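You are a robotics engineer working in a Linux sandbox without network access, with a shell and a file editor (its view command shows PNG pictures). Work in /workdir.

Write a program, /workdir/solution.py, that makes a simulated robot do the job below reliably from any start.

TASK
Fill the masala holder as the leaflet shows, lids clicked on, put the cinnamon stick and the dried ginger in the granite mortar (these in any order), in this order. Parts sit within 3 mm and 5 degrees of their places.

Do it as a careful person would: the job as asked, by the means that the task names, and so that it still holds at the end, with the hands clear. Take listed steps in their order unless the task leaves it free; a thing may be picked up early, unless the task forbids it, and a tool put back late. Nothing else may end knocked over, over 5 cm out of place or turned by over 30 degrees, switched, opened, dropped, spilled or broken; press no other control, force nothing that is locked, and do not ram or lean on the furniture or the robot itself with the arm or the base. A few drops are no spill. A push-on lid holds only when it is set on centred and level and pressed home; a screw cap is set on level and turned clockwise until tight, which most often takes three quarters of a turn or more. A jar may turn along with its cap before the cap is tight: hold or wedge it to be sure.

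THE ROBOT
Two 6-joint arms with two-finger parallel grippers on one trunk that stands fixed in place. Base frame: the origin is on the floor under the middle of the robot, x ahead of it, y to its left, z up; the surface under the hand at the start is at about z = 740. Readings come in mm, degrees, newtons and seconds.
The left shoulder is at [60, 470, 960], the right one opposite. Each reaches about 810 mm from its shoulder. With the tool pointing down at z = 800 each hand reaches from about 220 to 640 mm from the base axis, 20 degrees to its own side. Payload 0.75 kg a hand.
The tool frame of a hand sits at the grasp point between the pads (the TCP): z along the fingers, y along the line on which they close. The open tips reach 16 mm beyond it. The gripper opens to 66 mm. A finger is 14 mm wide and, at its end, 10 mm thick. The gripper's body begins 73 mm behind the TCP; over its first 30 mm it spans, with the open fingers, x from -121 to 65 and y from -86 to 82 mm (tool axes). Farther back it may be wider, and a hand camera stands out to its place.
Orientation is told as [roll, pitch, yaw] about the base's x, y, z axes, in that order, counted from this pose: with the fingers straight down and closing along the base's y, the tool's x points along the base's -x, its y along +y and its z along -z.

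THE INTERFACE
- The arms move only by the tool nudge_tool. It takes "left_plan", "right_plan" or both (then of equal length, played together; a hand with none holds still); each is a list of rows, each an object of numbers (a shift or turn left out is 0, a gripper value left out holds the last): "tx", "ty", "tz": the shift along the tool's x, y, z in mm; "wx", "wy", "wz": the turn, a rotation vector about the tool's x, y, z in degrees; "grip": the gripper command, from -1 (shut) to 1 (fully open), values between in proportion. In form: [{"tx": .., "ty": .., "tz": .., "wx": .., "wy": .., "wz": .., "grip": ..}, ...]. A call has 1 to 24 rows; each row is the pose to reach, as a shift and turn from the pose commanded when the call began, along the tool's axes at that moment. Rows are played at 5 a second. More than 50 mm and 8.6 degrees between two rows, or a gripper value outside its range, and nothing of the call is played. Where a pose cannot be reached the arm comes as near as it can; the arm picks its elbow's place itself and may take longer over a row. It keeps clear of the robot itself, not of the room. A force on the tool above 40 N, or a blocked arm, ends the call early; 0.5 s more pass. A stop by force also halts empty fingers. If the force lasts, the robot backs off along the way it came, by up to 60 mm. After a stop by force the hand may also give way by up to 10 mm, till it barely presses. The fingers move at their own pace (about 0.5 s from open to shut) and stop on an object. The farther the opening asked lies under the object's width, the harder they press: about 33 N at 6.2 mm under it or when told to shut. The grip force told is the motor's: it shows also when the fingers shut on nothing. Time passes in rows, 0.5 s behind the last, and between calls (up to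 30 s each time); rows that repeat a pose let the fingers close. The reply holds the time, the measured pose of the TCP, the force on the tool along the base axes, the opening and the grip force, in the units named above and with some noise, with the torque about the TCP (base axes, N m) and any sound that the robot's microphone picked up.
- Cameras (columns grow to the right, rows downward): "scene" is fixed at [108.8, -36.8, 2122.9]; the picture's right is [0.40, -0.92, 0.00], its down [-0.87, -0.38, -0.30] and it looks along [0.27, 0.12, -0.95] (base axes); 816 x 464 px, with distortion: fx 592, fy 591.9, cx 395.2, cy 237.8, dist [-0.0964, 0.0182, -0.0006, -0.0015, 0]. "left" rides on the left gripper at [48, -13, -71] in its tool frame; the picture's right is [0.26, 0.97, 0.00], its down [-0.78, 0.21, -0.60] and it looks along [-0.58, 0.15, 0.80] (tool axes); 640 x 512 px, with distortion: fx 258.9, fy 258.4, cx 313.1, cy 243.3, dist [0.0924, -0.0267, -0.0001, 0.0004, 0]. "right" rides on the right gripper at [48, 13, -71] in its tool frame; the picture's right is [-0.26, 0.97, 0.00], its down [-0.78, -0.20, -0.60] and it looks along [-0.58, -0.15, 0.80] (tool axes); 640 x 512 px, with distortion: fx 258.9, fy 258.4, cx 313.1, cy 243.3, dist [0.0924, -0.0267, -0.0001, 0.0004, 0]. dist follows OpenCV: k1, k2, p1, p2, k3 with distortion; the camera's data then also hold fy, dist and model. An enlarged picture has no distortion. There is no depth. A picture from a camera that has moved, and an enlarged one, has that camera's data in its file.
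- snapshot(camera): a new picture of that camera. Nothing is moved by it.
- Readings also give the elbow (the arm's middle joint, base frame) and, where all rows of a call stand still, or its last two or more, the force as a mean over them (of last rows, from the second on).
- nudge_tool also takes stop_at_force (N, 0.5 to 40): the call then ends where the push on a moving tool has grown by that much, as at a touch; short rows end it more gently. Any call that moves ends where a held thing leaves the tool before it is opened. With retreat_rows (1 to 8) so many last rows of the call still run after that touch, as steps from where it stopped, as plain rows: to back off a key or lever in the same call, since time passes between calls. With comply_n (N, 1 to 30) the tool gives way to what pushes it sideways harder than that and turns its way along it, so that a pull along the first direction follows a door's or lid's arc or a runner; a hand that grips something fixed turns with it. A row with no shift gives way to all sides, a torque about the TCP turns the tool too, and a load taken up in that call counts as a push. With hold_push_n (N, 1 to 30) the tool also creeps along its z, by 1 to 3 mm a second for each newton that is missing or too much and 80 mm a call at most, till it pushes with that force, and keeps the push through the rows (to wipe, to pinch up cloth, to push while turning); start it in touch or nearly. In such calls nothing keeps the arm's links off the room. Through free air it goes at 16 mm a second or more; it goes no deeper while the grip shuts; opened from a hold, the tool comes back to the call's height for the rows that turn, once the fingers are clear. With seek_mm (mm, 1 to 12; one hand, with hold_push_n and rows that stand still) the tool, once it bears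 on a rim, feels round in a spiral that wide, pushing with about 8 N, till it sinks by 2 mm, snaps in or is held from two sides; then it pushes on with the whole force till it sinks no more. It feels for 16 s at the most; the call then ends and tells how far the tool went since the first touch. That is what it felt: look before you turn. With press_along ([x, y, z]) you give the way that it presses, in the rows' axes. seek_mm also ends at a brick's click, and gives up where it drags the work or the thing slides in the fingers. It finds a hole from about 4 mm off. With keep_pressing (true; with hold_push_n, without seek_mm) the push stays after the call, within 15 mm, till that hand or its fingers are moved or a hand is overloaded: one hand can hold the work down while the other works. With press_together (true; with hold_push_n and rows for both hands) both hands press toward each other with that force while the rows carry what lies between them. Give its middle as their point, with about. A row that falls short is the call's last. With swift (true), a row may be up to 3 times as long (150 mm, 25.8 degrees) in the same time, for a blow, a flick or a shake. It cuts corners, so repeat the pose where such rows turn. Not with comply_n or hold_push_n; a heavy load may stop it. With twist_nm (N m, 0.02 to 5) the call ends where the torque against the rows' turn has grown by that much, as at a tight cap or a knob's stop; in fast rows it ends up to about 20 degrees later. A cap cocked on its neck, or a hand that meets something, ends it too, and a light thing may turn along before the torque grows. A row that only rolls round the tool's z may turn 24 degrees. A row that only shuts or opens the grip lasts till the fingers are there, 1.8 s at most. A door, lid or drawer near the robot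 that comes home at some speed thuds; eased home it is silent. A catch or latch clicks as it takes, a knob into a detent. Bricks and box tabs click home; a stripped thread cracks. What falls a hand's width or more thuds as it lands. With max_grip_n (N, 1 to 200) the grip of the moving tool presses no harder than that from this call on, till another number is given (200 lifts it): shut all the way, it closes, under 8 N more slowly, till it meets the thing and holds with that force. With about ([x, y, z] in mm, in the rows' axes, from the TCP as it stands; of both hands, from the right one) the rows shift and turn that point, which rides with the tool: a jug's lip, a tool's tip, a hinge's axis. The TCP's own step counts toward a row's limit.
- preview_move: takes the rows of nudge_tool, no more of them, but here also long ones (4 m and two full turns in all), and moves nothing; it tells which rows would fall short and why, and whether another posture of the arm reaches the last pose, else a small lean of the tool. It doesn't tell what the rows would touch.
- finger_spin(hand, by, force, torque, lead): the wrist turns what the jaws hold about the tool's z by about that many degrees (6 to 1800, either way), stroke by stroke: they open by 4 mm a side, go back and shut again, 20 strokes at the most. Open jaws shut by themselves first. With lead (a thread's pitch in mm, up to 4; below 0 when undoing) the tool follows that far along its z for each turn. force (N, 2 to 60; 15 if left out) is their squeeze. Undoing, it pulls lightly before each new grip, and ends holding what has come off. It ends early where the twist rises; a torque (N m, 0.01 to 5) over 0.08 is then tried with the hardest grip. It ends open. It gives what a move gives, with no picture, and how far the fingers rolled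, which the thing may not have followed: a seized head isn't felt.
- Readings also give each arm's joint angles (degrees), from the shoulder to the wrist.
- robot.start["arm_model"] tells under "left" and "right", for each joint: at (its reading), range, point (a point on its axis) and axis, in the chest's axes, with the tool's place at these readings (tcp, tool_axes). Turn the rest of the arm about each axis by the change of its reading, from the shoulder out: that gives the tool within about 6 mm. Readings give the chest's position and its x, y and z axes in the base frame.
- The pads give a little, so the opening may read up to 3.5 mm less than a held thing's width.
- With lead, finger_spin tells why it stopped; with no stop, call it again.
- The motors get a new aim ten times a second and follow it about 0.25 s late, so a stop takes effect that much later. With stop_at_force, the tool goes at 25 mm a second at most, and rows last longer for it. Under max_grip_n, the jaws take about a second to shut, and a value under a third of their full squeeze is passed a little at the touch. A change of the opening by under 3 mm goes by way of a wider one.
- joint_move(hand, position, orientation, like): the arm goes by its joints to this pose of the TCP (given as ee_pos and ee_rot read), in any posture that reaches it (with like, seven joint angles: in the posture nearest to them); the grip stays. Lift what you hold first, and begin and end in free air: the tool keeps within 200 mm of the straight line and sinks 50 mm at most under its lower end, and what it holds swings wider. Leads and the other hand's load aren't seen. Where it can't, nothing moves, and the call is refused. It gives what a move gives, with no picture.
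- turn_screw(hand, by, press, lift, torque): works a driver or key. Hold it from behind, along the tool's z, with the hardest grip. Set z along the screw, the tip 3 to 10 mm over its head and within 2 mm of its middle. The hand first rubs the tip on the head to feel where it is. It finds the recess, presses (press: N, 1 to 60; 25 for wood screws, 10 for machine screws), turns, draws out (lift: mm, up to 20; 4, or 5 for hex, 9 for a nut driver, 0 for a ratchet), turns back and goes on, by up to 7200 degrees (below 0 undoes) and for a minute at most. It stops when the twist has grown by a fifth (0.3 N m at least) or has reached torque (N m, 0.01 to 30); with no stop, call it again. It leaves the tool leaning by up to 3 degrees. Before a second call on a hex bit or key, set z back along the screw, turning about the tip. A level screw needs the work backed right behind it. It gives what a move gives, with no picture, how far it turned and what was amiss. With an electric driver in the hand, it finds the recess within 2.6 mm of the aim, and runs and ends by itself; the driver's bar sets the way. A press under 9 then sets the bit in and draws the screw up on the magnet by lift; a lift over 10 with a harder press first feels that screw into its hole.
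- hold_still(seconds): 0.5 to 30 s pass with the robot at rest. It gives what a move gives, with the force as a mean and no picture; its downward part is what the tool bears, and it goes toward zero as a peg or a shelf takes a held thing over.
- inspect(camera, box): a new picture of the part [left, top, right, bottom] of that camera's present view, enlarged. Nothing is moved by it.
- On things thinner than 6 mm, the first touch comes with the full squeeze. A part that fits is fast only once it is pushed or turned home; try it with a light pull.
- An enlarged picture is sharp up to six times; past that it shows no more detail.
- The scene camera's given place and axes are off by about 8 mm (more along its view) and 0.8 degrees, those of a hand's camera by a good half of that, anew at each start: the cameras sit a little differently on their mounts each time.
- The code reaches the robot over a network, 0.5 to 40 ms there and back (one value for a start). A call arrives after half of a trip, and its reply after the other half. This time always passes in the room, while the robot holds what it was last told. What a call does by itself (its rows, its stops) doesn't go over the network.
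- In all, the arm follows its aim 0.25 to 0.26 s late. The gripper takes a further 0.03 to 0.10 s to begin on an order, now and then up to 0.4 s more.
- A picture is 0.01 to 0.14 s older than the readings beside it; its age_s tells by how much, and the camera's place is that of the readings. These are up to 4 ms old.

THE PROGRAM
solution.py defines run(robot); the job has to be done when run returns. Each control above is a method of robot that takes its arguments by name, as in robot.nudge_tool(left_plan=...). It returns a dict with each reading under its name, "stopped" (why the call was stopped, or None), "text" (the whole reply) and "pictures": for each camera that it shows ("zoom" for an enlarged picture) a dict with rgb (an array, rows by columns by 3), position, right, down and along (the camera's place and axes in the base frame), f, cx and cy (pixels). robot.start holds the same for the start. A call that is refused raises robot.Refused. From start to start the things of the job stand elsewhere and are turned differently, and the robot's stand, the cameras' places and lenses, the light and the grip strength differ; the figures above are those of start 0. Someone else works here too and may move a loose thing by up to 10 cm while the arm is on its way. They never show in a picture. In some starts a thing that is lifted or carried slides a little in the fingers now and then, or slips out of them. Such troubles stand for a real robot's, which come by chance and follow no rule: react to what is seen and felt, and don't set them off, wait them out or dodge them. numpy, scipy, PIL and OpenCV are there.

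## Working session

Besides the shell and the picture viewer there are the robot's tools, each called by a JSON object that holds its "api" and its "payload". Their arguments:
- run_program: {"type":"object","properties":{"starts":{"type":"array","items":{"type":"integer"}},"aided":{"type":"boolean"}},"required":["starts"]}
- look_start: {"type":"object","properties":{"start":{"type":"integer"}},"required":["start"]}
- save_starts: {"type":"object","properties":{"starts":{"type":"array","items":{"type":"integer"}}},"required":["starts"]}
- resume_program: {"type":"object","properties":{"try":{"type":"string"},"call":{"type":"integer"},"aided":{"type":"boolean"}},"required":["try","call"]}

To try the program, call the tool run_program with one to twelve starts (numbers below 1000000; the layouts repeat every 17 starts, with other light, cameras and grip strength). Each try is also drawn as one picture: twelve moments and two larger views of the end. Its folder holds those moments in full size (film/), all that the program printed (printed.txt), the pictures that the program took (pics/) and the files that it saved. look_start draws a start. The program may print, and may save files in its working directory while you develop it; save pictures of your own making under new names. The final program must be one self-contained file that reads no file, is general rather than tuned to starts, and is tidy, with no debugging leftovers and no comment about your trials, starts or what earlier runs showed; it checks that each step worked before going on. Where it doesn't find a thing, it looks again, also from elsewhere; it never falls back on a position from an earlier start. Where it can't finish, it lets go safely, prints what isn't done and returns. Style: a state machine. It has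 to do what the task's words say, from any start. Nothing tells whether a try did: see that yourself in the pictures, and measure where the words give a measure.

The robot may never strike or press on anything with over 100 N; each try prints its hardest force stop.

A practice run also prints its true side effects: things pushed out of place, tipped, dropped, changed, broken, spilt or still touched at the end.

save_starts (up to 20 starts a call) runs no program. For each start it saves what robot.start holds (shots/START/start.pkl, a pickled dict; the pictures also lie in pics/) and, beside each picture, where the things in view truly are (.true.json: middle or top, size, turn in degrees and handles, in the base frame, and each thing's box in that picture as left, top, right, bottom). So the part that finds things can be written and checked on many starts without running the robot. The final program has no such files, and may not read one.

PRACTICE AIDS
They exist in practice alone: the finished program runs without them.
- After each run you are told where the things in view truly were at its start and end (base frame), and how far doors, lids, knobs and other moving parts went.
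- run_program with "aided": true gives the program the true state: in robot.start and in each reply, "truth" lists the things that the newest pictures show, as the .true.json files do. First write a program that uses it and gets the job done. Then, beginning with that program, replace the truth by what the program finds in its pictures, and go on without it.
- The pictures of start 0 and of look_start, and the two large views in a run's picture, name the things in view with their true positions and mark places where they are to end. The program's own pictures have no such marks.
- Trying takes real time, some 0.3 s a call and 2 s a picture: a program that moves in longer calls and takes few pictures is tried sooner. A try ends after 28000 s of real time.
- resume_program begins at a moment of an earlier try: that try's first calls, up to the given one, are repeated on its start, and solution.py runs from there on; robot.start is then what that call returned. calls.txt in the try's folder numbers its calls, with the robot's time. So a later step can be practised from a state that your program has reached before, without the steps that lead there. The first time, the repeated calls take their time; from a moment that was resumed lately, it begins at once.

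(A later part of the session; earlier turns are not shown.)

```bash
cd /workdir && cat src/20_things.py src/30_survey.py
```

```text
# ---------------------------------------------------------------- the things

TABLE_TOP, BOARD_TOP, HOLDER_TOP = 740.0, 746.0, 766.0
BOARD_SIZE, HOLDER_SIZE = (840.0, 370.0), (340.0, 210.0)

# The holder's frame lies in the middle of its top: x runs from the cloves to the tea, y to the wells.
SPICES = ("clove", "cardamom", "pepper", "tea")
WELLS = dict(zip(SPICES, ((-120, 66), (-40, 66), (40, 66), (120, 66))))
RING_COLOURS = dict(zip(SPICES, ((178, 76, 72), (95, 148, 88), (82, 106, 168), (232, 190, 75))))
TEAK = (165, 115, 80)
MORTAR_RECESS, PESTLE_SLOT, SCOOP_SLOT = (-85, -46), (75, -22), (75, -74)


def holder_outline():
    outline = (circle((*MORTAR_RECESS, 0), 35.5, DARKER, 4) + rectangle((*PESTLE_SLOT, 0), 101, 32.5, DARKER, 4)
               + rectangle((*SCOOP_SLOT, 0), 95, 29, DARKER, 4))
    for spice, (x, y) in WELLS.items():
        outline += circle((x, y, 0), 28.6, tone(RING_COLOURS[spice]) - tone(TEAK), 4)
        outline += rectangle((x, y - 40, 0), 62, 14, (1, -0.5, -0.4), 4)
    return outline


HOLDER_OUTLINE = holder_outline()
LYING = pose(rotation=rot_y(np.pi / 2))


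class Lathed:
    """A shape that is round about an axis, given by (height, radius) corners from end to end.

    Marks are the corners that show as an edge even away from the silhouette, with their change of colour.
    """

    def __init__(self, corners, marks=None, edge=ANY_CHANGE, axis=np.eye(4), spacing=2.5):
        self.heights, self.radii = np.array(corners, float).T
        self.marks, self.edge, self.axis, self.spacing = marks or {}, edge, axis, spacing
        self.facing = unit(np.stack([np.diff(self.heights), -np.diff(self.radii)], 1))
        self.to_axis = inverse(axis)
        self.rings = {index: circle((0, 0, corners[index][0]), corners[index][1], self.marks.get(index, edge), spacing)
                      for index in range(1, len(corners) - 1)}

    def contains(self, points):
        local = apply(self.to_axis, points)
        return np.hypot(local[..., 0], local[..., 1]) < np.interp(local[..., 2], self.heights, self.radii) - 0.3

    def outline(self, eye):
        eye = apply(self.to_axis, eye)
        parts = []
        for index, ring in self.rings.items():
            sight = np.c_[-ring.across @ eye - self.radii[index], np.full(len(ring.points), eye[2] - self.heights[index])]
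            below, above = (sight @ self.facing[index - 1:index + 1].T > 0).T
            inward = unit(self.facing[index - 1:index + 1].sum(0))
            rim = Outline(ring.points, ring.along, ring.across * inward[0] - UP * inward[1], ring.change)
            parts.append(ring[below | above] if index in self.marks else rim[below != above])
        for index, (outward, upward) in enumerate(self.facing):
            reach = outward * np.hypot(eye[0], eye[1])
            offset = outward * self.radii[index] - upward * (eye[2] - self.heights[index])
            if abs(offset) < reach:
                for side in (1, -1):
                    out = rot_z(np.arctan2(eye[1], eye[0]) + side * np.arccos(offset / reach))[:, 0]
                    first, last = (out * self.radii[k] + UP * self.heights[k] for k in (index, index + 1))
                    parts.append(line(first, last, -out * outward - UP * upward, self.edge, self.spacing))
        return joined(parts).moved(self.axis)


def rounded_rectangle(centre, length, width, radius, change=ANY_CHANGE):
    outline = rectangle(centre, length, width, change, 2.5, radius)
    bend = circle(centre, radius, change, 2.5)
    bend.points = bend.points - np.sign(bend.across) * [length / 2 - radius, width / 2 - radius, 0]
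    return outline + bend[np.abs(bend.across[:, :2]).min(1) > 0.05]


class Scoop:
    """The scoop stands on z = 0 with its bowl toward -x."""

    handle = Lathed([(-5, 0), (-5, 7.8), (42.3, 7.8), (44.5, 5), (44.5, 0)], axis=shifted(LYING, (0, 0, 10.7)))
    hollow = rounded_rectangle(np.array([-25, 0, 18]), 34.7, 20.5, 8, DARKER)
    rim = rounded_rectangle(np.array([-25, 0, 17]), 40, 26, 9)
    foot = rounded_rectangle(np.array([-25, 0, 4.5]), 39.5, 25.5, 9)

    def contains(self, points):
        bowl = (np.abs(points - [-25, 0, 8.5]) < [17.5, 11, 8]).all(-1)
        return bowl | self.handle.contains(points)

    def outline(self, eye):
        far = self.rim[((eye - self.rim.points) * self.rim.across).sum(1) > 0]
        near = self.foot[((eye - self.foot.points) * self.foot.across).sum(1) < 0]
        handle = self.handle.outline(eye)
        return self.hollow + far + near + handle[handle.points[:, 0] > -3]


class Topped:
    """A shape whose sides take on the colour of what is around it, so that only its top is used."""

    def __init__(self, top, corners):
        self.top, self.contains = top, Lathed(corners).contains

    def outline(self, eye):
        return self.top


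def patch(centre, length, width):
    return np.stack(np.meshgrid(np.arange(-length / 2, length / 2 + 0.1), np.arange(-width / 2, width / 2 + 0.1), 0),
                    -1).reshape(-1, 3) + centre


@dataclass
class Kind:
    """What all things of one kind share. Their frame lies in the middle of the underside."""
    shape: object
    size: tuple
    pivot: float
    face: np.ndarray
    least_support: float
    mass: float = 0.03

    @property
    def round(self):
        return self.size[0] == self.size[1]

    def footprint(self, inset=0.0):
        length, width = self.size[0] - 2 * inset, self.size[1] - 2 * inset
        if self.round:
            return circle((0, 0, 0), length / 2).points
        return np.array([(-1, -1, 0), (1, -1, 0), (1, 1, 0), (-1, 1, 0)]) * (length / 2, width / 2, 0)


def lying(corners, radius, edge=ANY_CHANGE):
    return Lathed(corners, edge=edge, axis=shifted(LYING, UP * radius), spacing=2)


KINDS = {
    "tin": Kind(Lathed([(1, 0), (1, 22), (38.5, 22), (52, 22), (52, 20.8), (52, 0)], {2: ANY_CHANGE, 4: DARKER}),
                (44, 44, 52), 52, patch((0, 0, 48), 22, 22), 0.4, 0.06),
    "lid": Kind(Topped(circle((0, 0, 14.7), 25.1, np.add(GREYER, (0.12, 0, 0)), 2), [(0, 0), (0, 26), (13, 26), (14.5, 0)]),
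                (52, 52, 15), 14.7, patch((0, 0, 15), 26, 26), 0.6),
    "mortar": Kind(Topped(circle((0, 0, 54), 44.3, GREYER) + circle((0, 0, 54), 35, DARKER),
                          [(0, 0), (0, 34), (14, 34), (25, 42), (33, 45.5), (52, 44), (53, 0)]),
                   (91, 91, 54), 54, circle((0, 0, 54), 40).points, 0.45, 0.5),
    "pestle": Kind(lying([(-48, 0), (-47, 8), (-44, 14.5), (-15, 14.5), (32, 12), (39, 14.3), (45, 14.3), (47.3, 7),
                          (48, 0)], 14.5, GREYER), (96, 29, 29), 14.5, patch((0, 0, 27), 80, 14), 0.35, 0.15),
    "scoop": Kind(Scoop(), (90, 26, 18), 14, patch((20, 0, 17), 40, 8), 0.5),
    "cinnamon": Kind(lying([(-21, 0), (-21, 7.3), (21, 7.3), (21, 0)], 7.4), (42, 15, 15), 7.4, patch((0, 0, 14), 28, 8), 0.5),
    "ginger": Kind(lying([(-21.5, 0), (-17, 5), (-10, 8), (9, 8.7), (15, 6.5), (20, 2.5), (20.5, 0)], 8.5),
                   (44, 18, 17), 8.5, patch((0, 0, 15), 26, 8), 0.45),
}

# Each thing's face: its three tones less those of the teak and its unevenness, with how much they vary.
LOOKS = {
    "clove": ((-0.46, -0.03, -0.40, 0.22), (0.15, 0.08, 0.10, 0.06)),
    "cardamom": ((-0.09, -0.56, 0.22, 0.24), (0.15, 0.08, 0.10, 0.06)),
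    "pepper": ((-1.00, -0.39, -0.51, 0.16), (0.15, 0.08, 0.10, 0.06)),
    "tea": ((-0.69, -0.19, -0.33, 0.05), (0.15, 0.08, 0.10, 0.06)),
    "lid": ((0.31, -0.55, -0.50, 0.01), (0.25, 0.12, 0.12, 0.03)),
    "mortar": ((0.36, -0.58, -0.52, 0.10), (0.15, 0.08, 0.08, 0.04)),
    "pestle": ((0.15, -0.57, -0.50, 0.20), (0.15, 0.08, 0.08, 0.04)),
    "scoop": ((0.36, -0.25, 0.01, 0.06), (0.15, 0.20, 0.13, 0.05)),
    "cinnamon": ((-0.10, 0.17, 0.05, 0.05), (0.15, 0.07, 0.10, 0.04)),
    "ginger": ((0.36, -0.36, 0.04, 0.05), (0.15, 0.15, 0.11, 0.04)),
}


@dataclass(eq=False)
class Thing:
    name: str
    pose: np.ndarray

    @property
    def kind_name(self):
        return "tin" if self.name in SPICES else self.name

    @property
    def kind(self):
        return KINDS[self.kind_name]

    def pivot(self):
        return self.pose @ pose(UP * self.kind.pivot)


SIGHT_STEPS = np.array([1.5, 3, 5, 8, 12, 16, 21, 26, 32, 38, 45, 52, 60, 70, 80, 90, 102, 115, 130])


def unhidden(outline, eye, solids):
    """The part of an outline that none of the solids, each a (shape, pose), hides from the eye."""
    way = eye - outline.points
    distance = np.linalg.norm(way, axis=1)[:, None]
    lengths = np.hstack([np.minimum(SIGHT_STEPS, distance), np.maximum(distance - np.arange(30, 110, 7), 1.5)])
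    rays = outline.points[:, None] + lengths[..., None] * unit(way)[:, None]
    free = np.ones(len(way), bool)
    for shape, where in solids:
        free &= ~shape.contains(apply(inverse(where), rays)).any(1)
    return outline[free]


def outliner(shape, picture, solids=()):
    """A function that gives what this picture would show of the shape's outline at any pose."""
    eye = picture.camera[:3, 3]

    def outline_at(where):
        outline = shape.outline(apply(inverse(where), eye)).moved(where)
        return unhidden(outline, eye, [(shape, where), *solids])

    return outline_at


class Fingers:
    """The two wedge-shaped fingers in the tool's frame, a little enlarged."""

    def __init__(self, opening):
        self.half = opening / 2

    def contains(self, points):
        back = 17 - points[..., 2]
        out = np.abs(points[..., 1]) - self.half
        return (back > 0) & (np.abs(points[..., 0]) < 6 + 0.33 * back) & (out > 0.3) & (out < 2 + 0.45 * back)

    def outline(self):
        parts = []
        for side in (1, -1):
            near, far, inner, outer = (np.array([x, side * (self.half + y), z]) for x, y, z in
                                       ((5.05, 0, 16), (-5.05, -0.2, 16), (-17.5, 2.9, -22), (9.8, 9.65, -7)))
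            parts += [line(near + 0.15 * (far - near), far + 0.15 * (near - far), -UP, DARKER, 1.4),
                      line(far + 0.05 * (inner - far), inner, (1, 0, 0), DARKER, 1.6),
                      line(near + 0.05 * (outer - near), outer, (-1, 0, 0), DARKER, 1.2)]
        return joined(parts)


# ---------------------------------------------------------------- the survey from above

AREA = ((205.0, 835.0), (-595.0, 665.0))
GRAIN = 0.7


def zoom_boxes(scene):
    """Boxes of the scene picture whose enlargements cover the work area."""
    (x0, x1), (y0, y1) = AREA
    grid = np.stack(np.meshgrid(np.arange(x0, x1 + 1, 10), np.arange(y0, y1 + 1, 10), BOARD_TOP), -1)
    pixels = scene.project(grid.reshape(-1, 3))
    pixels = pixels[scene.inside(pixels, 0)]
    width = 16 * round(scene.focal[0] * 0.42 / 16)
    size = np.array([width, width * 9 // 16])
    limit = np.array(scene.rgb.shape[1::-1]) - size

    def corners(values, length):
        count = int(np.ceil(np.ptp(values) / (length - 8)))
        return np.linspace(values.min(), values.max() - length, count)

    boxes = []
    for top in corners(pixels[:, 1], size[1]):
        band = pixels[(pixels[:, 1] >= top) & (pixels[:, 1] <= top + size[1])]
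        for left in corners(band[:, 0], size[0]):
            corner = np.clip([left, top], 0, limit).astype(int)
            boxes.append([int(value) for value in (*corner, *(corner + size))])
    return boxes


def stitch(tiles):
    """Join enlargements into one picture that looks straight down from the same point."""
    (x0, x1), (y0, y1) = AREA
    size = (round((y1 - y0) / GRAIN), round((x1 - x0) / GRAIN))
    eye = tiles[0].camera[:3, 3]
    camera = pose(eye, [[0, -1, 0], [-1, 0, 0], [0, 0, -1]])
    focal, centre = (eye[2] - BOARD_TOP) / GRAIN, ((y1 - eye[1]) / GRAIN, (x1 - eye[0]) / GRAIN)
    rgb = np.zeros((size[1], size[0], 3), np.uint8)
    lens = np.array([[focal, 0, centre[0]], [0, focal, centre[1]], [0, 0, 1]])
    for tile in tiles:
        tile_lens = np.array([[tile.focal[0], 0, tile.centre[0]], [0, tile.focal[1], tile.centre[1]], [0, 0, 1]])
        warp = lens @ camera[:3, :3].T @ tile.camera[:3, :3] @ np.linalg.inv(tile_lens)
        cv2.warpPerspective(tile.rgb, warp, size, rgb, cv2.INTER_LINEAR, cv2.BORDER_TRANSPARENT)
    return Picture(rgb, (focal, focal), centre, camera)


def scan(top, outline, height, yaws, shrink):
    """Slide a level outline over the top view; gives the best score and its yaw at each cell."""
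    maps = top.edge_maps(shrink)
    origin = top.ground(np.array(top.rgb.shape[1::-1]) / 2, height)
    pad = int(np.linalg.norm(outline.points, axis=1).max() * 1.15 / GRAIN / shrink) + 2
    padded = np.pad(maps, ((0, 0), (pad, pad), (pad, pad))).astype(np.uint16)
    rows, columns = maps.shape[1:]
    best, best_yaw = np.zeros((rows, columns), np.uint16), np.zeros((rows, columns), np.float32)
    for yaw in yaws:
        pixels, normals = draw(top, outline.moved(inverse(top.camera) @ flat(*origin, yaw)))
        cells = np.round((pixels - top.project(origin)) / shrink).astype(int) + pad
        total = np.zeros_like(best)
        for (column, row), index in zip(cells, direction_bins(normals)):
            total += padded[index, row:row + rows, column:column + columns]
        best_yaw[total > best] = yaw
        np.maximum(best, total, out=best)
    return best / np.float32(255 * len(outline.points)), best_yaw


def likely_poses(top, outline, height, yaws, shrink, count, gap, weights=1):
    """The poses at which a level outline scores best, at least gap apart."""
    scores, best_yaw = scan(top, outline, height, yaws, shrink)
    scores *= weights
    for _ in range(count):
        row, column = np.unravel_index(scores.argmax(), scores.shape)
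        pixel = (np.array([column, row]) + 0.5) * shrink - 0.5
        yield flat(*top.ground(pixel, height), best_yaw[row, column])
        cv2.circle(scores, (int(column), int(row)), int(gap / GRAIN / shrink), 0, -1)


BOARD_OUTLINE = rectangle(np.zeros(3), *BOARD_SIZE, (0.4, -0.9, -0.2), 12)
WANTED = {"mortar": 1, "tin": 4, "lid": 4, "pestle": 1, "scoop": 1, "cinnamon": 1, "ginger": 1}
CELL = 2.0


def levelled(where, height):
    return flat(where[0, 3], where[1, 3], height, yaw_of(where))


def within(where, size, points, inset=0.0):
    return (np.abs(apply(inverse(where), points)[..., :2]) < np.array(size) / 2 - inset).all(-1)


class World:
    """What the scene camera knows: the board, the holder, the loose things and what else is in the way."""

    def __init__(self):
        self.correction = self.holder = self.board = self.clutter = self.top = self.teak = None
        self.things, self.posts = [], []

    def named(self, name):
        return [thing for thing in self.things if thing.name == name]

    def update(self, top, placed):
        """Take in a new top view. Things that are known to be in their places are not looked for."""
        self.top = top
        if self.correction is not None:
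            top.camera = self.correction @ top.camera
        if not self.find_holder():
            return False
        self.teak = np.median(self.tones(apply(self.holder, patch((0, 12, 0), 320, 4))), 0)
        if self.board is None:
            self.find_board()
        former, self.things = self.things, []
        for kind_name, wanted in WANTED.items():
            fixed = [thing for thing in placed if thing.kind_name == kind_name]
            self.find_things(kind_name, wanted - len(fixed), former, placed)
        if self.clutter is None:
            self.find_clutter()
            self.posts = [pestle.pose @ flat(x, y, 0) for pestle in self.named("pestle") for x in (-25, 25) for y in (-19, 19)]
        return True

    def tones(self, points):
        return tone(self.top.sample(self.top.project(points)))

    def find_holder(self):
        top, first = self.top, self.correction is None
        sigma = spread((10, 10, 25), (0.8, 0.8, 3)) if first else spread((10, 10, 0.01), (0.001, 0.001, 3))
        for guess in itertools.chain([] if first else [self.holder],
                                     likely_poses(top, HOLDER_OUTLINE[::4], HOLDER_TOP, np.arange(0, 360, 2) * DEG, 4, 4, 30)):
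            fit = fit_outline(top, HOLDER_OUTLINE.moved, guess, guess, sigma, reaches=(8, 6, 4, 3, 2, 2))
            if fit.support > 0.45:
                break
        else:
            return False
        if first:
            eye, normal = top.camera[:3, 3], fit.pose[:3, 2]
            upright = pose(eye) @ pose(rotation=turn(np.cross(normal, UP))) @ pose(-eye)
            self.correction = shifted(upright, UP * (HOLDER_TOP - (upright @ fit.pose)[2, 3]))
            top.camera, fit.pose = self.correction @ top.camera, self.correction @ fit.pose
        self.holder = levelled(fit.pose, HOLDER_TOP)
        return True

    def find_board(self):
        guesses = likely_poses(self.top, BOARD_OUTLINE, BOARD_TOP, np.arange(-115, -65, 0.6) * DEG, 4, 6, 5)
        fits = [fit_outline(self.top, BOARD_OUTLINE.moved, guess, guess, spread((10, 10, 0.01), (0.001, 0.001, 1)),
                            reaches=(14, 8, 4, 3)) for guess in guesses]
        self.board = max(fits, key=lambda fit: fit.strength).pose

    def surface(self, points):
        """The height of what lies under these points: table, board or holder."""
        heights = np.where(within(self.board, BOARD_SIZE, points), BOARD_TOP, TABLE_TOP)
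        return np.where(within(self.holder, HOLDER_SIZE, points), HOLDER_TOP, heights)

    def rest(self, kind, where):
        """Move a thing along the camera's line of sight until it rests on what is under it."""
        for _ in range(2):
            if lean_of(where) < 4 * DEG:
                rise = self.surface(where[:3, 3]) - where[2, 3]
            else:
                underside = apply(where, kind.footprint(2))
                rise = (self.surface(underside) - underside[:, 2]).max()
            sight = self.top.camera[:3, 3] - where[:3, 3]
            where = shifted(where, sight * rise / sight[2])
        return where

    def leanings(self, where):
        """The ways in which a round thing may lean where it stands, as turns about the world's axes."""
        local = apply(inverse(self.board), where[:3, 3])
        turns = [np.zeros(3)]
        for axis in (0, 1):
            if -8 < abs(local[axis]) - BOARD_SIZE[axis] / 2 < 38:
                turns.append(np.cross(UP, self.board[:3, axis]) * np.sign(local[axis]) * 11 * DEG)
        return turns

    def examine(self, kind_name, guess):
        """Fit a thing of this kind near the guess; gives it with a measure of how sure that is (0 if not at all)."""
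        kind = KINDS[kind_name]
        outline_at = outliner(kind.shape, self.top)
        guess = self.rest(kind, guess)
        frame = pose(apply(guess, UP * kind.pivot))
        if kind.round:
            turns = self.leanings(guess)
            sigma = spread((3, 3, 0.01), (5, 5, 0.001) if len(turns) > 1 else 0.001)
        else:
            turns, sigma = [np.zeros(3), np.pi * UP], spread((3, 3, 0.01), (0.001, 0.001, 6))
        fit = max((fit_outline(self.top, outline_at, frame @ pose(rotation=turn(swing)) @ inverse(frame) @ guess, frame,
                               sigma, reaches=(5, 3, 2, 2)) for swing in turns), key=lambda each: each.strength)
        where = self.rest(kind, fit.pose)
        face = self.tones(apply(where, kind.face))
        look = np.r_[np.median(face, 0) - self.teak, face[:, 0].std()]
        unlike, name = min((np.linalg.norm((look - LOOKS[name][0]) / LOOKS[name][1]), name)
                           for name in (SPICES if kind_name == "tin" else [kind_name]))
        plausible = fit.support > kind.least_support and unlike < 5
        return Thing(name, where), plausible * fit.support / (1 + (unlike / 4) ** 2)

    def taken(self, thing, others):
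        """Whether a thing's middle lies, in the picture, on one of the other things or on an empty well."""
        pixel = self.top.project(thing.pivot()[:3, 3])
        for other in others:
            local = apply(inverse(other.pose), self.top.ground(pixel, other.pivot()[2, 3]))[:2] / other.kind.size[:2]
            if (np.hypot(*local) if other.kind.round else np.abs(local).max()) < 0.5:
                return True
        return False

    def likeness(self, name):
        """For each cell of half the top view's size, how much it looks like this thing's face (0..1)."""
        tones = tone(self.top.smooth)
        mean = cv2.blur(tones, (11, 11))
        uneven = np.sqrt(np.maximum(cv2.blur(tones[..., 0] ** 2, (11, 11)) - mean[..., 0] ** 2, 0))
        look = np.dstack([mean - self.teak, uneven])[1::2, 1::2]
        return 1 / (1 + (((look - LOOKS[name][0]) / LOOKS[name][1]) ** 2).sum(-1) / 40)

    def find_things(self, kind_name, wanted, former, placed):
        kind = KINDS[kind_name]

        def choose(sightings):
            chosen = []
            for thing, sure in sorted(sightings, key=lambda each: -each[1]):
                twin = kind_name == "tin" and thing.name in [other.name for other in chosen + placed]
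                if sure and len(chosen) < wanted and not twin and not self.taken(thing, self.things + chosen + placed):
                    chosen.append(thing)
            return chosen

        sightings = [self.examine(kind_name, levelled(thing.pose, thing.pose[2, 3]) if not kind.round else
                                  pose(thing.pivot()[:3, 3] - UP * kind.pivot))
                     for thing in former if thing.kind_name == kind_name]
        if len(choose([each for each in sightings if each[1] > 0.4])) < wanted:
            template = kind.shape.outline(UP * 1e5).moved(pose(-UP * kind.pivot))
            template = template[::1 + len(template.points) // 60]
            yaws = [0] if kind.round else np.arange(0, 360, 7.5) * DEG
            weights = 1 if kind.round else self.likeness(kind_name)
            guesses = likely_poses(self.top, template, BOARD_TOP + kind.pivot, yaws, 2, 18, 14, weights)
            sightings += [self.examine(kind_name, shifted(guess, -UP * kind.pivot)) for guess in guesses]
        self.things += choose(sightings)

    def grid(self):
        (x0, x1), (y0, y1) = AREA
        return np.stack(np.broadcast_arrays(np.arange(x0, x1, CELL)[:, None], np.arange(y0, y1, CELL), TABLE_TOP), -1)

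    def find_clutter(self):
        """Whatever stands behind the board, such as the leaflet, is taken to rise steeply from its foot."""
        grid = self.grid()
        tones = self.tones(grid) - self.teak
        behind = apply(inverse(self.board), grid)[..., 1] > BOARD_SIZE[1] / 2 + 20
        odd = behind & ((tones[..., 1] < -0.35) | (np.abs(tones[..., 2]) > 0.45))
        for thing in self.things:
            odd &= np.linalg.norm(grid - self.top.ground(self.top.project(thing.pivot()[:3, 3]), TABLE_TOP), axis=-1) > 30
        odd = ndimage.binary_opening(np.pad(odd, 20, "edge"), iterations=2)
        odd = ndimage.binary_fill_holes(ndimage.binary_closing(np.pad(odd, 20, "edge"), iterations=12))[20:-20, 20:-20]
        depth = ndimage.distance_transform_edt(odd)[20:-20, 20:-20] * CELL
        self.clutter = np.where(depth > 0, TABLE_TOP + np.minimum(15 + 3 * depth, 270), 0)
```

```bash
cd /workdir && cat src/40_arm.py src/45_sight.py
```

```text
# ---------------------------------------------------------------- the arms

SIDES = {"left": 1, "right": -1}
UPPER_ARM, FOREARM, HAND = np.array([59.5, 0, 300]), 300.0, 199.75
LOWEST_JOINTS = np.array([-170, -95, 17, -150, 15, -165]) * DEG
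HIGHEST_JOINTS = np.array([170, 68.5, 170, 150, 122, 165]) * DEG


def shoulder(hand):
    return np.array([60.0, 470.0 * SIDES[hand], 960.0])


def chain(hand, joints):
    """The tool's pose, the six joint axes and a point on each of them."""
    base = rot_z(joints[0])
    elbow = shoulder(hand) + base @ rot_y(joints[1]) @ UPPER_ARM
    forearm = base @ rot_y(joints[1] + joints[2])
    wrist = elbow + FOREARM * forearm[:, 2]
    rolled = forearm @ rot_z(joints[3])
    rotation = rolled @ rot_y(joints[4]) @ rot_z(joints[5])
    axes = np.array([UP, base[:, 1], base[:, 1], forearm[:, 2], rolled[:, 1], rotation[:, 2]])
    points = np.array([shoulder(hand), shoulder(hand), elbow, wrist, wrist, wrist])
    return pose(wrist + HAND * rotation[:, 2], rotation), axes, points


def forward(hand, joints):
    return chain(hand, joints)[0]


def backward(hand, tool):
    """The joint angles for a tool pose; the arm comes out stretched where that is too far."""
    x, y, z = tool[:3, 3] - HAND * tool[:3, 2] - shoulder(hand)
    upper, offset = np.linalg.norm(UPPER_ARM), np.arctan2(UPPER_ARM[0], UPPER_ARM[2])
    bend = np.arccos(np.clip((x * x + y * y + z * z - upper ** 2 - FOREARM ** 2) / (2 * upper * FOREARM), -1, 1))
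    lean = np.arctan2(np.hypot(x, y), z) - np.arctan2(FOREARM * np.sin(bend), upper + FOREARM * np.cos(bend))
    heading = np.arctan2(y, x)
    wrist = (rot_z(heading) @ rot_y(lean + bend)).T @ tool[:3, :3]
    return np.array([heading, lean - offset, bend + offset, np.arctan2(wrist[1, 2], wrist[0, 2]),
                     np.arccos(np.clip(wrist[2, 2], -1, 1)), np.arctan2(wrist[2, 1], -wrist[2, 0])])


def joint_room(joints):
    return np.minimum(joints - LOWEST_JOINTS, HIGHEST_JOINTS - joints).min()


def torques(hand, joints, force, own_weight=True):
    """What the arm's weight and a force (N) on the tool do to each joint, in N m."""
    tool, axes, points = chain(hand, joints)
    loads = [(tool[:3, 3], np.asarray(force, float), 6)]
    if own_weight:
        loads += [(points[1:3].mean(0), -12.8 * UP, 2), (points[2:4].mean(0), -9.8 * UP, 3),
                  (apply(tool, (-10, 0, -120)), -8.8 * UP, 6)]
    return sum((np.cross(place - points, pull) * axes).sum(1) * (np.arange(6) < count) for place, pull, count in loads) / 1000


def aimed(azimuth, tilt, roll=0.0):
    """The tool's rotation with the fingers tilted from straight down toward an azimuth."""
    return rot_z(azimuth) @ rot_y(np.pi - tilt) @ rot_z(roll)


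class Calibration:
    """Where the hand and its camera truly are at given joint readings.

    The numbers: six joint offsets, the joints' give under load, a shift of the base and the camera's seat.
    """

    EXPECTED = np.r_[np.zeros(6), np.array([0, 0.05, 0.05, 0.5, 0.5, 0]) * DEG, np.zeros(9)]
    SPREAD = np.r_[np.full(6, 2 * DEG), np.array([1e-4, 0.05, 0.05, 0.3, 0.3, 1e-4]) * DEG, (15, 15, 2), spread(6, 0.45)]

    def __init__(self, hand, mount):
        self.hand, self.given_mount = hand, mount
        self.numbers, self.views, self.seat = self.EXPECTED.copy(), [], None

    @property
    def mount(self):
        return self.given_mount @ step(np.r_[self.given_mount[:3, :3].T @ self.numbers[15:18], self.numbers[18:]])

    def errors(self, joints, load):
        return self.numbers[:6] + self.numbers[6:12] * torques(self.hand, joints, -9.81 * load * UP)

    def tool(self, joints, load=0.0):
        return shifted(forward(self.hand, joints + self.errors(joints, load)), self.numbers[12:15])

    def joints(self, tool, load=0.0):
        true = backward(self.hand, shifted(tool, -self.numbers[12:15]))
        return true - self.errors(true - self.errors(true, load), load)

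    def rough_joints(self, tool):
        return backward(self.hand, shifted(tool, -self.numbers[12:15])) - self.numbers[:6]

    def misses(self, numbers):
        self.numbers = numbers
        parts = [(numbers - self.EXPECTED) / self.SPREAD]
        parts += [as_step(inverse(self.tool(joints)) @ camera @ inverse(self.mount)) / spread(0.5, 0.15)
                  for joints, camera in self.views]
        if self.seat is not None:
            parts.append((numbers[15:18] - self.seat) / 0.6)
        return np.concatenate(parts)

    def solve(self):
        numbers = self.numbers
        for _ in range(3):
            misses = self.misses(numbers)
            slopes = np.array([self.misses(numbers + 1e-3 * nudge) - misses for nudge in np.diag(self.SPREAD)]).T / 1e-3
            numbers = numbers - self.SPREAD * np.linalg.lstsq(slopes, misses, rcond=None)[0]
        return np.abs(self.misses(numbers)[len(numbers):]).max()


class Stopped(Exception):
    """A move ended early."""


def eased(count):
    """Fractions of a way that starts and ends gently."""
    even = np.arange(1, count + 1) / count
    return 0.3 * even + 0.7 * even ** 2 * (3 - 2 * even)


class Arm:
    """One arm. It is commanded joint by joint, so that each joint's friction can be allowed for."""

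    def __init__(self, robot, hand):
        self.robot, self.hand, self.side = robot, hand, SIDES[hand]
        self.load, self.sounds = 0.0, []
        self.learned = np.zeros((2, 6))
        self.take(robot.start)
        self.commanded = self.reading
        self.model = Calibration(hand, inverse(self.reading) @ Picture.of(robot.start["pictures"][hand]).camera)

    def take(self, reply):
        self.reply = reply
        swing = Rotation.from_euler("xyz", reply[self.hand + "_ee_rot"], degrees=True).as_matrix()
        self.reading = pose(reply[self.hand + "_ee_pos"], swing @ rot_y(np.pi))
        self.joints = backward(self.hand, self.reading)
        self.opening = reply[self.hand + "_gripper_width"]

    @property
    def tool(self):
        return self.model.tool(self.joints, self.load)

    @property
    def command(self):
        return backward(self.hand, self.commanded)

    def picture(self):
        picture = Picture.of(self.robot.snapshot(camera=self.hand)["pictures"][self.hand])
        self.reading = picture.camera @ inverse(self.model.given_mount)
        self.joints = backward(self.hand, self.reading)
        picture.camera = self.tool @ self.model.mount
        return picture

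    def lag(self, joints, direction):
        """By how much the command must lead these joint angles, moving in this direction (-1..1 for each)."""
        weight = torques(self.hand, joints, -9.81 * self.load * UP)[1]
        rising = np.array([0.15, 0.1 - 0.05 * weight, -0.2, 0.1, 0, 0.1]) * DEG + self.learned[1]
        falling = np.array([-0.15, -0.9 - 0.2 * weight, -0.8, -0.1, -0.15, -0.1]) * DEG + self.learned[0]
        return falling + (rising - falling) * (direction + 1) / 2

    def play(self, commands, opening=None, **options):
        """Play joint commands, one a row."""
        poses, last = [], self.commanded
        for joints in commands:
            goal = forward(self.hand, joints)
            gap = as_step(inverse(last) @ goal)
            count = int(max(np.linalg.norm(gap[:3]) / 49, np.linalg.norm(gap[3:]) / (8.4 * DEG))) + 1
            poses += [between(last, goal, (index + 1) / count) for index in range(count)]
            last = goal
        for first in range(0, len(poses), 24):
            part = poses[first:first + 24]
            steps = [as_step(inverse(self.commanded) @ goal) / spread(1, 1) for goal in part]
            rows = [dict(zip(("tx", "ty", "tz", "wx", "wy", "wz"), map(float, six))) for six in steps]
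            if opening is not None:
                rows[0]["grip"] = float(np.clip(opening / 33 - 1, -1, 1))
            self.take(self.robot.nudge_tool(**{self.hand + "_plan": rows}, **options))
            self.commanded = part[-1]
            trace(self, part, opening)  #DEV
            if self.reply["stopped"]:
                if "now the measured one" in self.reply["text"]:
                    self.commanded = self.reading
                raise Stopped(self.reply["stopped"])

    def follow(self, path, free=True, **options):
        """Run through these joint angles, leading each joint by its lag. A move through free air teaches the lag."""
        commands, last, direction = [], self.joints, np.zeros(6)
        for joints in path:
            moving = np.abs(joints - last) > 0.08 * DEG
            if direction[1] < 0 and moving[1] and joints[1] > last[1]:
                commands += commands[-1:]
            direction = np.where(moving, np.sign(joints - last), direction)
            commands.append(joints + self.lag(joints, direction))
            last = np.where(moving, joints, last)
        self.play(commands, **options)
        if free:
            miss = np.clip(path[-1] - self.joints, -0.5 * DEG, 0.5 * DEG) * [0.3, 0.3, 0.15, 0, 0, 0]
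            self.learned += miss * [direction < 0, direction > 0]

    def paced(self, poses, speed):
        """Joint angles, one set a row, for a gentle run through these tool poses at about speed (mm a row)."""
        joints = np.array([self.model.joints(where, self.load) for where in poses])
        joints[:, 2] = np.maximum(joints[:, 2], 17 * DEG)
        shifts = np.linalg.norm(np.diff([where[:3, 3] for where in poses], axis=0), axis=1)
        swings = np.abs(np.diff(joints, axis=0)).max(1) / (0.18 * DEG)
        rows = np.r_[0, np.cumsum(np.maximum(shifts, swings) / speed + 1e-6)]
        times = rows[-1] * eased(int(rows[-1] * 1.3) + 2)
        return list(np.array([np.interp(times, rows, angles) for angles in joints.T]).T)

    def run_along(self, legs, speed, **options):
        self.follow([joints for poses in legs for joints in self.paced(poses, speed)], **options)

    def glide(self, goal, speed=14, **options):
        """Move the tool along a straight line."""
        self.run_along([[between(self.tool, goal, part) for part in np.linspace(0, 1, 8)]], speed, **options)

    def trim(self, point, target, tolerance=0.5, tries=5):
        """Bring a point of the tool over a target with the wrist alone, the other joints being too coarse for that."""
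        for index in range(tries + 1):
            miss = (target - apply(self.tool, point))[:2]
            if np.linalg.norm(miss) < tolerance or index == tries:
                return np.linalg.norm(miss)
            tool, axes, points = chain(self.hand, self.joints)
            slopes = np.cross(axes, apply(tool, point) - points)[3:5, :2].T
            change = np.linalg.solve(slopes.T @ slopes + 30 ** 2 * np.eye(2), slopes.T @ miss)
            self.play([self.command + np.r_[0, 0, 0, np.clip(change, -1.5 * DEG, 1.5 * DEG), 0]])

    def sink(self, depth):
        """Go down by a few mm from where the tool is, keeping whatever the wrist has been trimmed by."""
        lower = self.model.joints(shifted(self.tool, -UP * depth), self.load)
        change, command = lower - self.joints, self.command
        command[1] = (self.joints + self.lag(self.joints, 1 if change[1] > -0.1 * DEG else -1))[1]
        self.play([command + part * change for part in eased(2 + int(depth / 4))])

    def grip(self, opening, **options):
        self.play([self.command] * 2, opening, **options)

    def sweep(self, goal, **options):
        """Go straight to these joint angles."""
        count = int(np.abs(goal - self.joints).max() / (5 * DEG)) + 3
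        self.follow([self.joints + part * (goal - self.joints) for part in eased(count)], **options)

    def wake(self):
        """Make the commanded pose a known one."""
        position = [330.0, 380.0 * self.side, 1030.0]
        self.take(self.robot.joint_move(hand=self.hand, position=position, orientation=[0.0, 0.0, 0.0]))
        self.commanded = pose(position, rot_y(np.pi))

    def resting(self, heading):
        """Joint angles with the hand high and near the shoulder, turned inward by a heading."""
        return np.array([-heading * self.side, -10 * DEG, 95 * DEG, 0, 90 * DEG, 0])


# ---------------------------------------------------------------- what a hand's camera sees


class Sight:
    """One picture from a hand's camera, in which the holder and the things can be located."""

    def __init__(self, arm, things, held=None):
        self.picture = arm.picture()
        self.tool, self.opening = arm.tool, arm.opening
        self.things = [thing for thing in things if apart(thing.pose, self.tool) < 260]
        self.held = held
        keep(what='sight', picture=(self.picture.focal, self.picture.centre, self.picture.camera, self.picture.distortion), tool=self.tool, opening=self.opening, hand=arm.hand, joints=arm.joints, things=[(t.name, t.pose.copy()) for t in self.things], held=held and (held.name, held.pose.copy()), number=snap_count())  #DEV

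    def solids(self, without=None):
        solids = [(thing.kind.shape, thing.pose) for thing in self.things if thing is not without]
        if self.held is not None and self.held is not without:
            solids.append((self.held.kind.shape, self.tool @ self.held.pose))
        return solids + [(Fingers(self.opening), self.tool)]

    def holder(self, guess, sigma, reach=0, swing=0):
        """Fit the holder; with a reach (mm) and a swing (degrees) it is first searched for that widely."""
        eye = self.picture.camera[:3, 3]
        near = HOLDER_OUTLINE.moved(guess)
        near = near[np.linalg.norm(near.points - eye, axis=1) < 6 * (eye[2] - HOLDER_TOP)]
        visible = unhidden(near, eye, self.solids()).moved(inverse(guess))
        frame = pose(guess[:3, 3])
        if not reach:
            return fit_outline(self.picture, visible.moved, guess, frame, sigma)
        shifts = np.arange(-reach, reach + 1, 3 + reach // 30)
        ranges = [shifts, shifts, np.linspace(-0.4, 0.4, 1 + 2 * (reach // 15)) * reach * (reach >= 15), [0], [0],
                  np.arange(-swing, swing + 0.1, 2) * DEG]
        return search_outline(self.picture, visible.moved, guess, frame, sigma, ranges, 4, 4)

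    def thing(self, thing, guess, sigma, reach=0):
        """Fit a thing that lies about; with a reach (mm) it is first searched for that widely."""
        outline_at = outliner(thing.kind.shape, self.picture, self.solids(thing))
        frame = pose(apply(guess, UP * thing.kind.pivot))
        if not reach:
            return fit_outline(self.picture, outline_at, guess, frame, sigma)
        shifts = np.arange(-reach, reach + 0.1, 1.5)
        turns = [np.arange(-1, 2) * min(each, 7 * DEG) if each > 2 * DEG else [0] for each in sigma[3:]]
        return search_outline(self.picture, outline_at, guess, frame, sigma, [shifts, shifts, [0], *turns], 3)

    def in_hand(self, point, sigma, reach=0):
        """Fit the held thing, which can slide between the pads and turn about the held point; in the tool's frame."""
        outline_at = outliner(self.held.kind.shape, self.picture, self.solids(self.held)[-1:])
        frame, guess = self.tool @ pose(apply(self.held.pose, point)), self.tool @ self.held.pose
        if reach:
            shifts = np.arange(-reach, reach + 0.1, 1.5)
            ranges = [shifts, [0], shifts, [0], np.arange(-2, 3) * 4 * DEG, [0]]
            fit = search_outline(self.picture, outline_at, guess, frame, sigma, ranges, 4)
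        else:
            fit = fit_outline(self.picture, outline_at, guess, frame, sigma)
        fit.pose = inverse(self.tool) @ fit.pose
        return fit

    def fingers(self):
        """Fit the fingers; how far they seem shifted tells where the camera sits."""
        shifts = np.arange(-15, 15.1, 1.5)
        return search_outline(self.picture, Fingers(self.opening).outline().moved, self.tool, self.tool, spread(8, 0.2),
                              [shifts, shifts, shifts, [0], [0], [0]], 3, 4)


def viewpoints(arm, terrain):
    """Tool poses from which the hand's camera sees the holder; each differs most from those before it."""
    holder, poses = terrain.world.holder[:3, 3], []
    toward = unit((holder - shoulder(arm.hand)) * [1, 1, 0])
    bearing = np.arctan2(toward[1], toward[0])
    for azimuth, tilt, roll, distance in itertools.product((-40, 0, 40), (-5, 10, 25), (-75, -35, 0, 35, 75), (210, 290)):
        camera = pose(rotation=aimed(bearing + azimuth * DEG, tilt * DEG, roll * DEG)) @ arm.model.mount
        camera[:3, 3] = holder - 35 * toward - distance * camera[:3, 2]
        tool = camera @ inverse(arm.model.mount)
        if camera[2, 2] < -0.55 and strain(arm, tool) < 2.5 and terrain.hand_clearance(tool, finger_points(WIDE_OPEN)) > 45:
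            poses.append(tool)
    poses.sort(key=lambda tool: strain(arm, tool))
    joints = np.array([arm.model.rough_joints(tool) for tool in poses])
    gaps = np.full(len(poses), np.inf)
    for _ in poses:
        index = gaps.argmax()
        yield poses[index]
        gaps = np.minimum(gaps, np.linalg.norm((joints - joints[index]) * [2, 1.5, 1, 1, 1, 0.7], axis=1))
```

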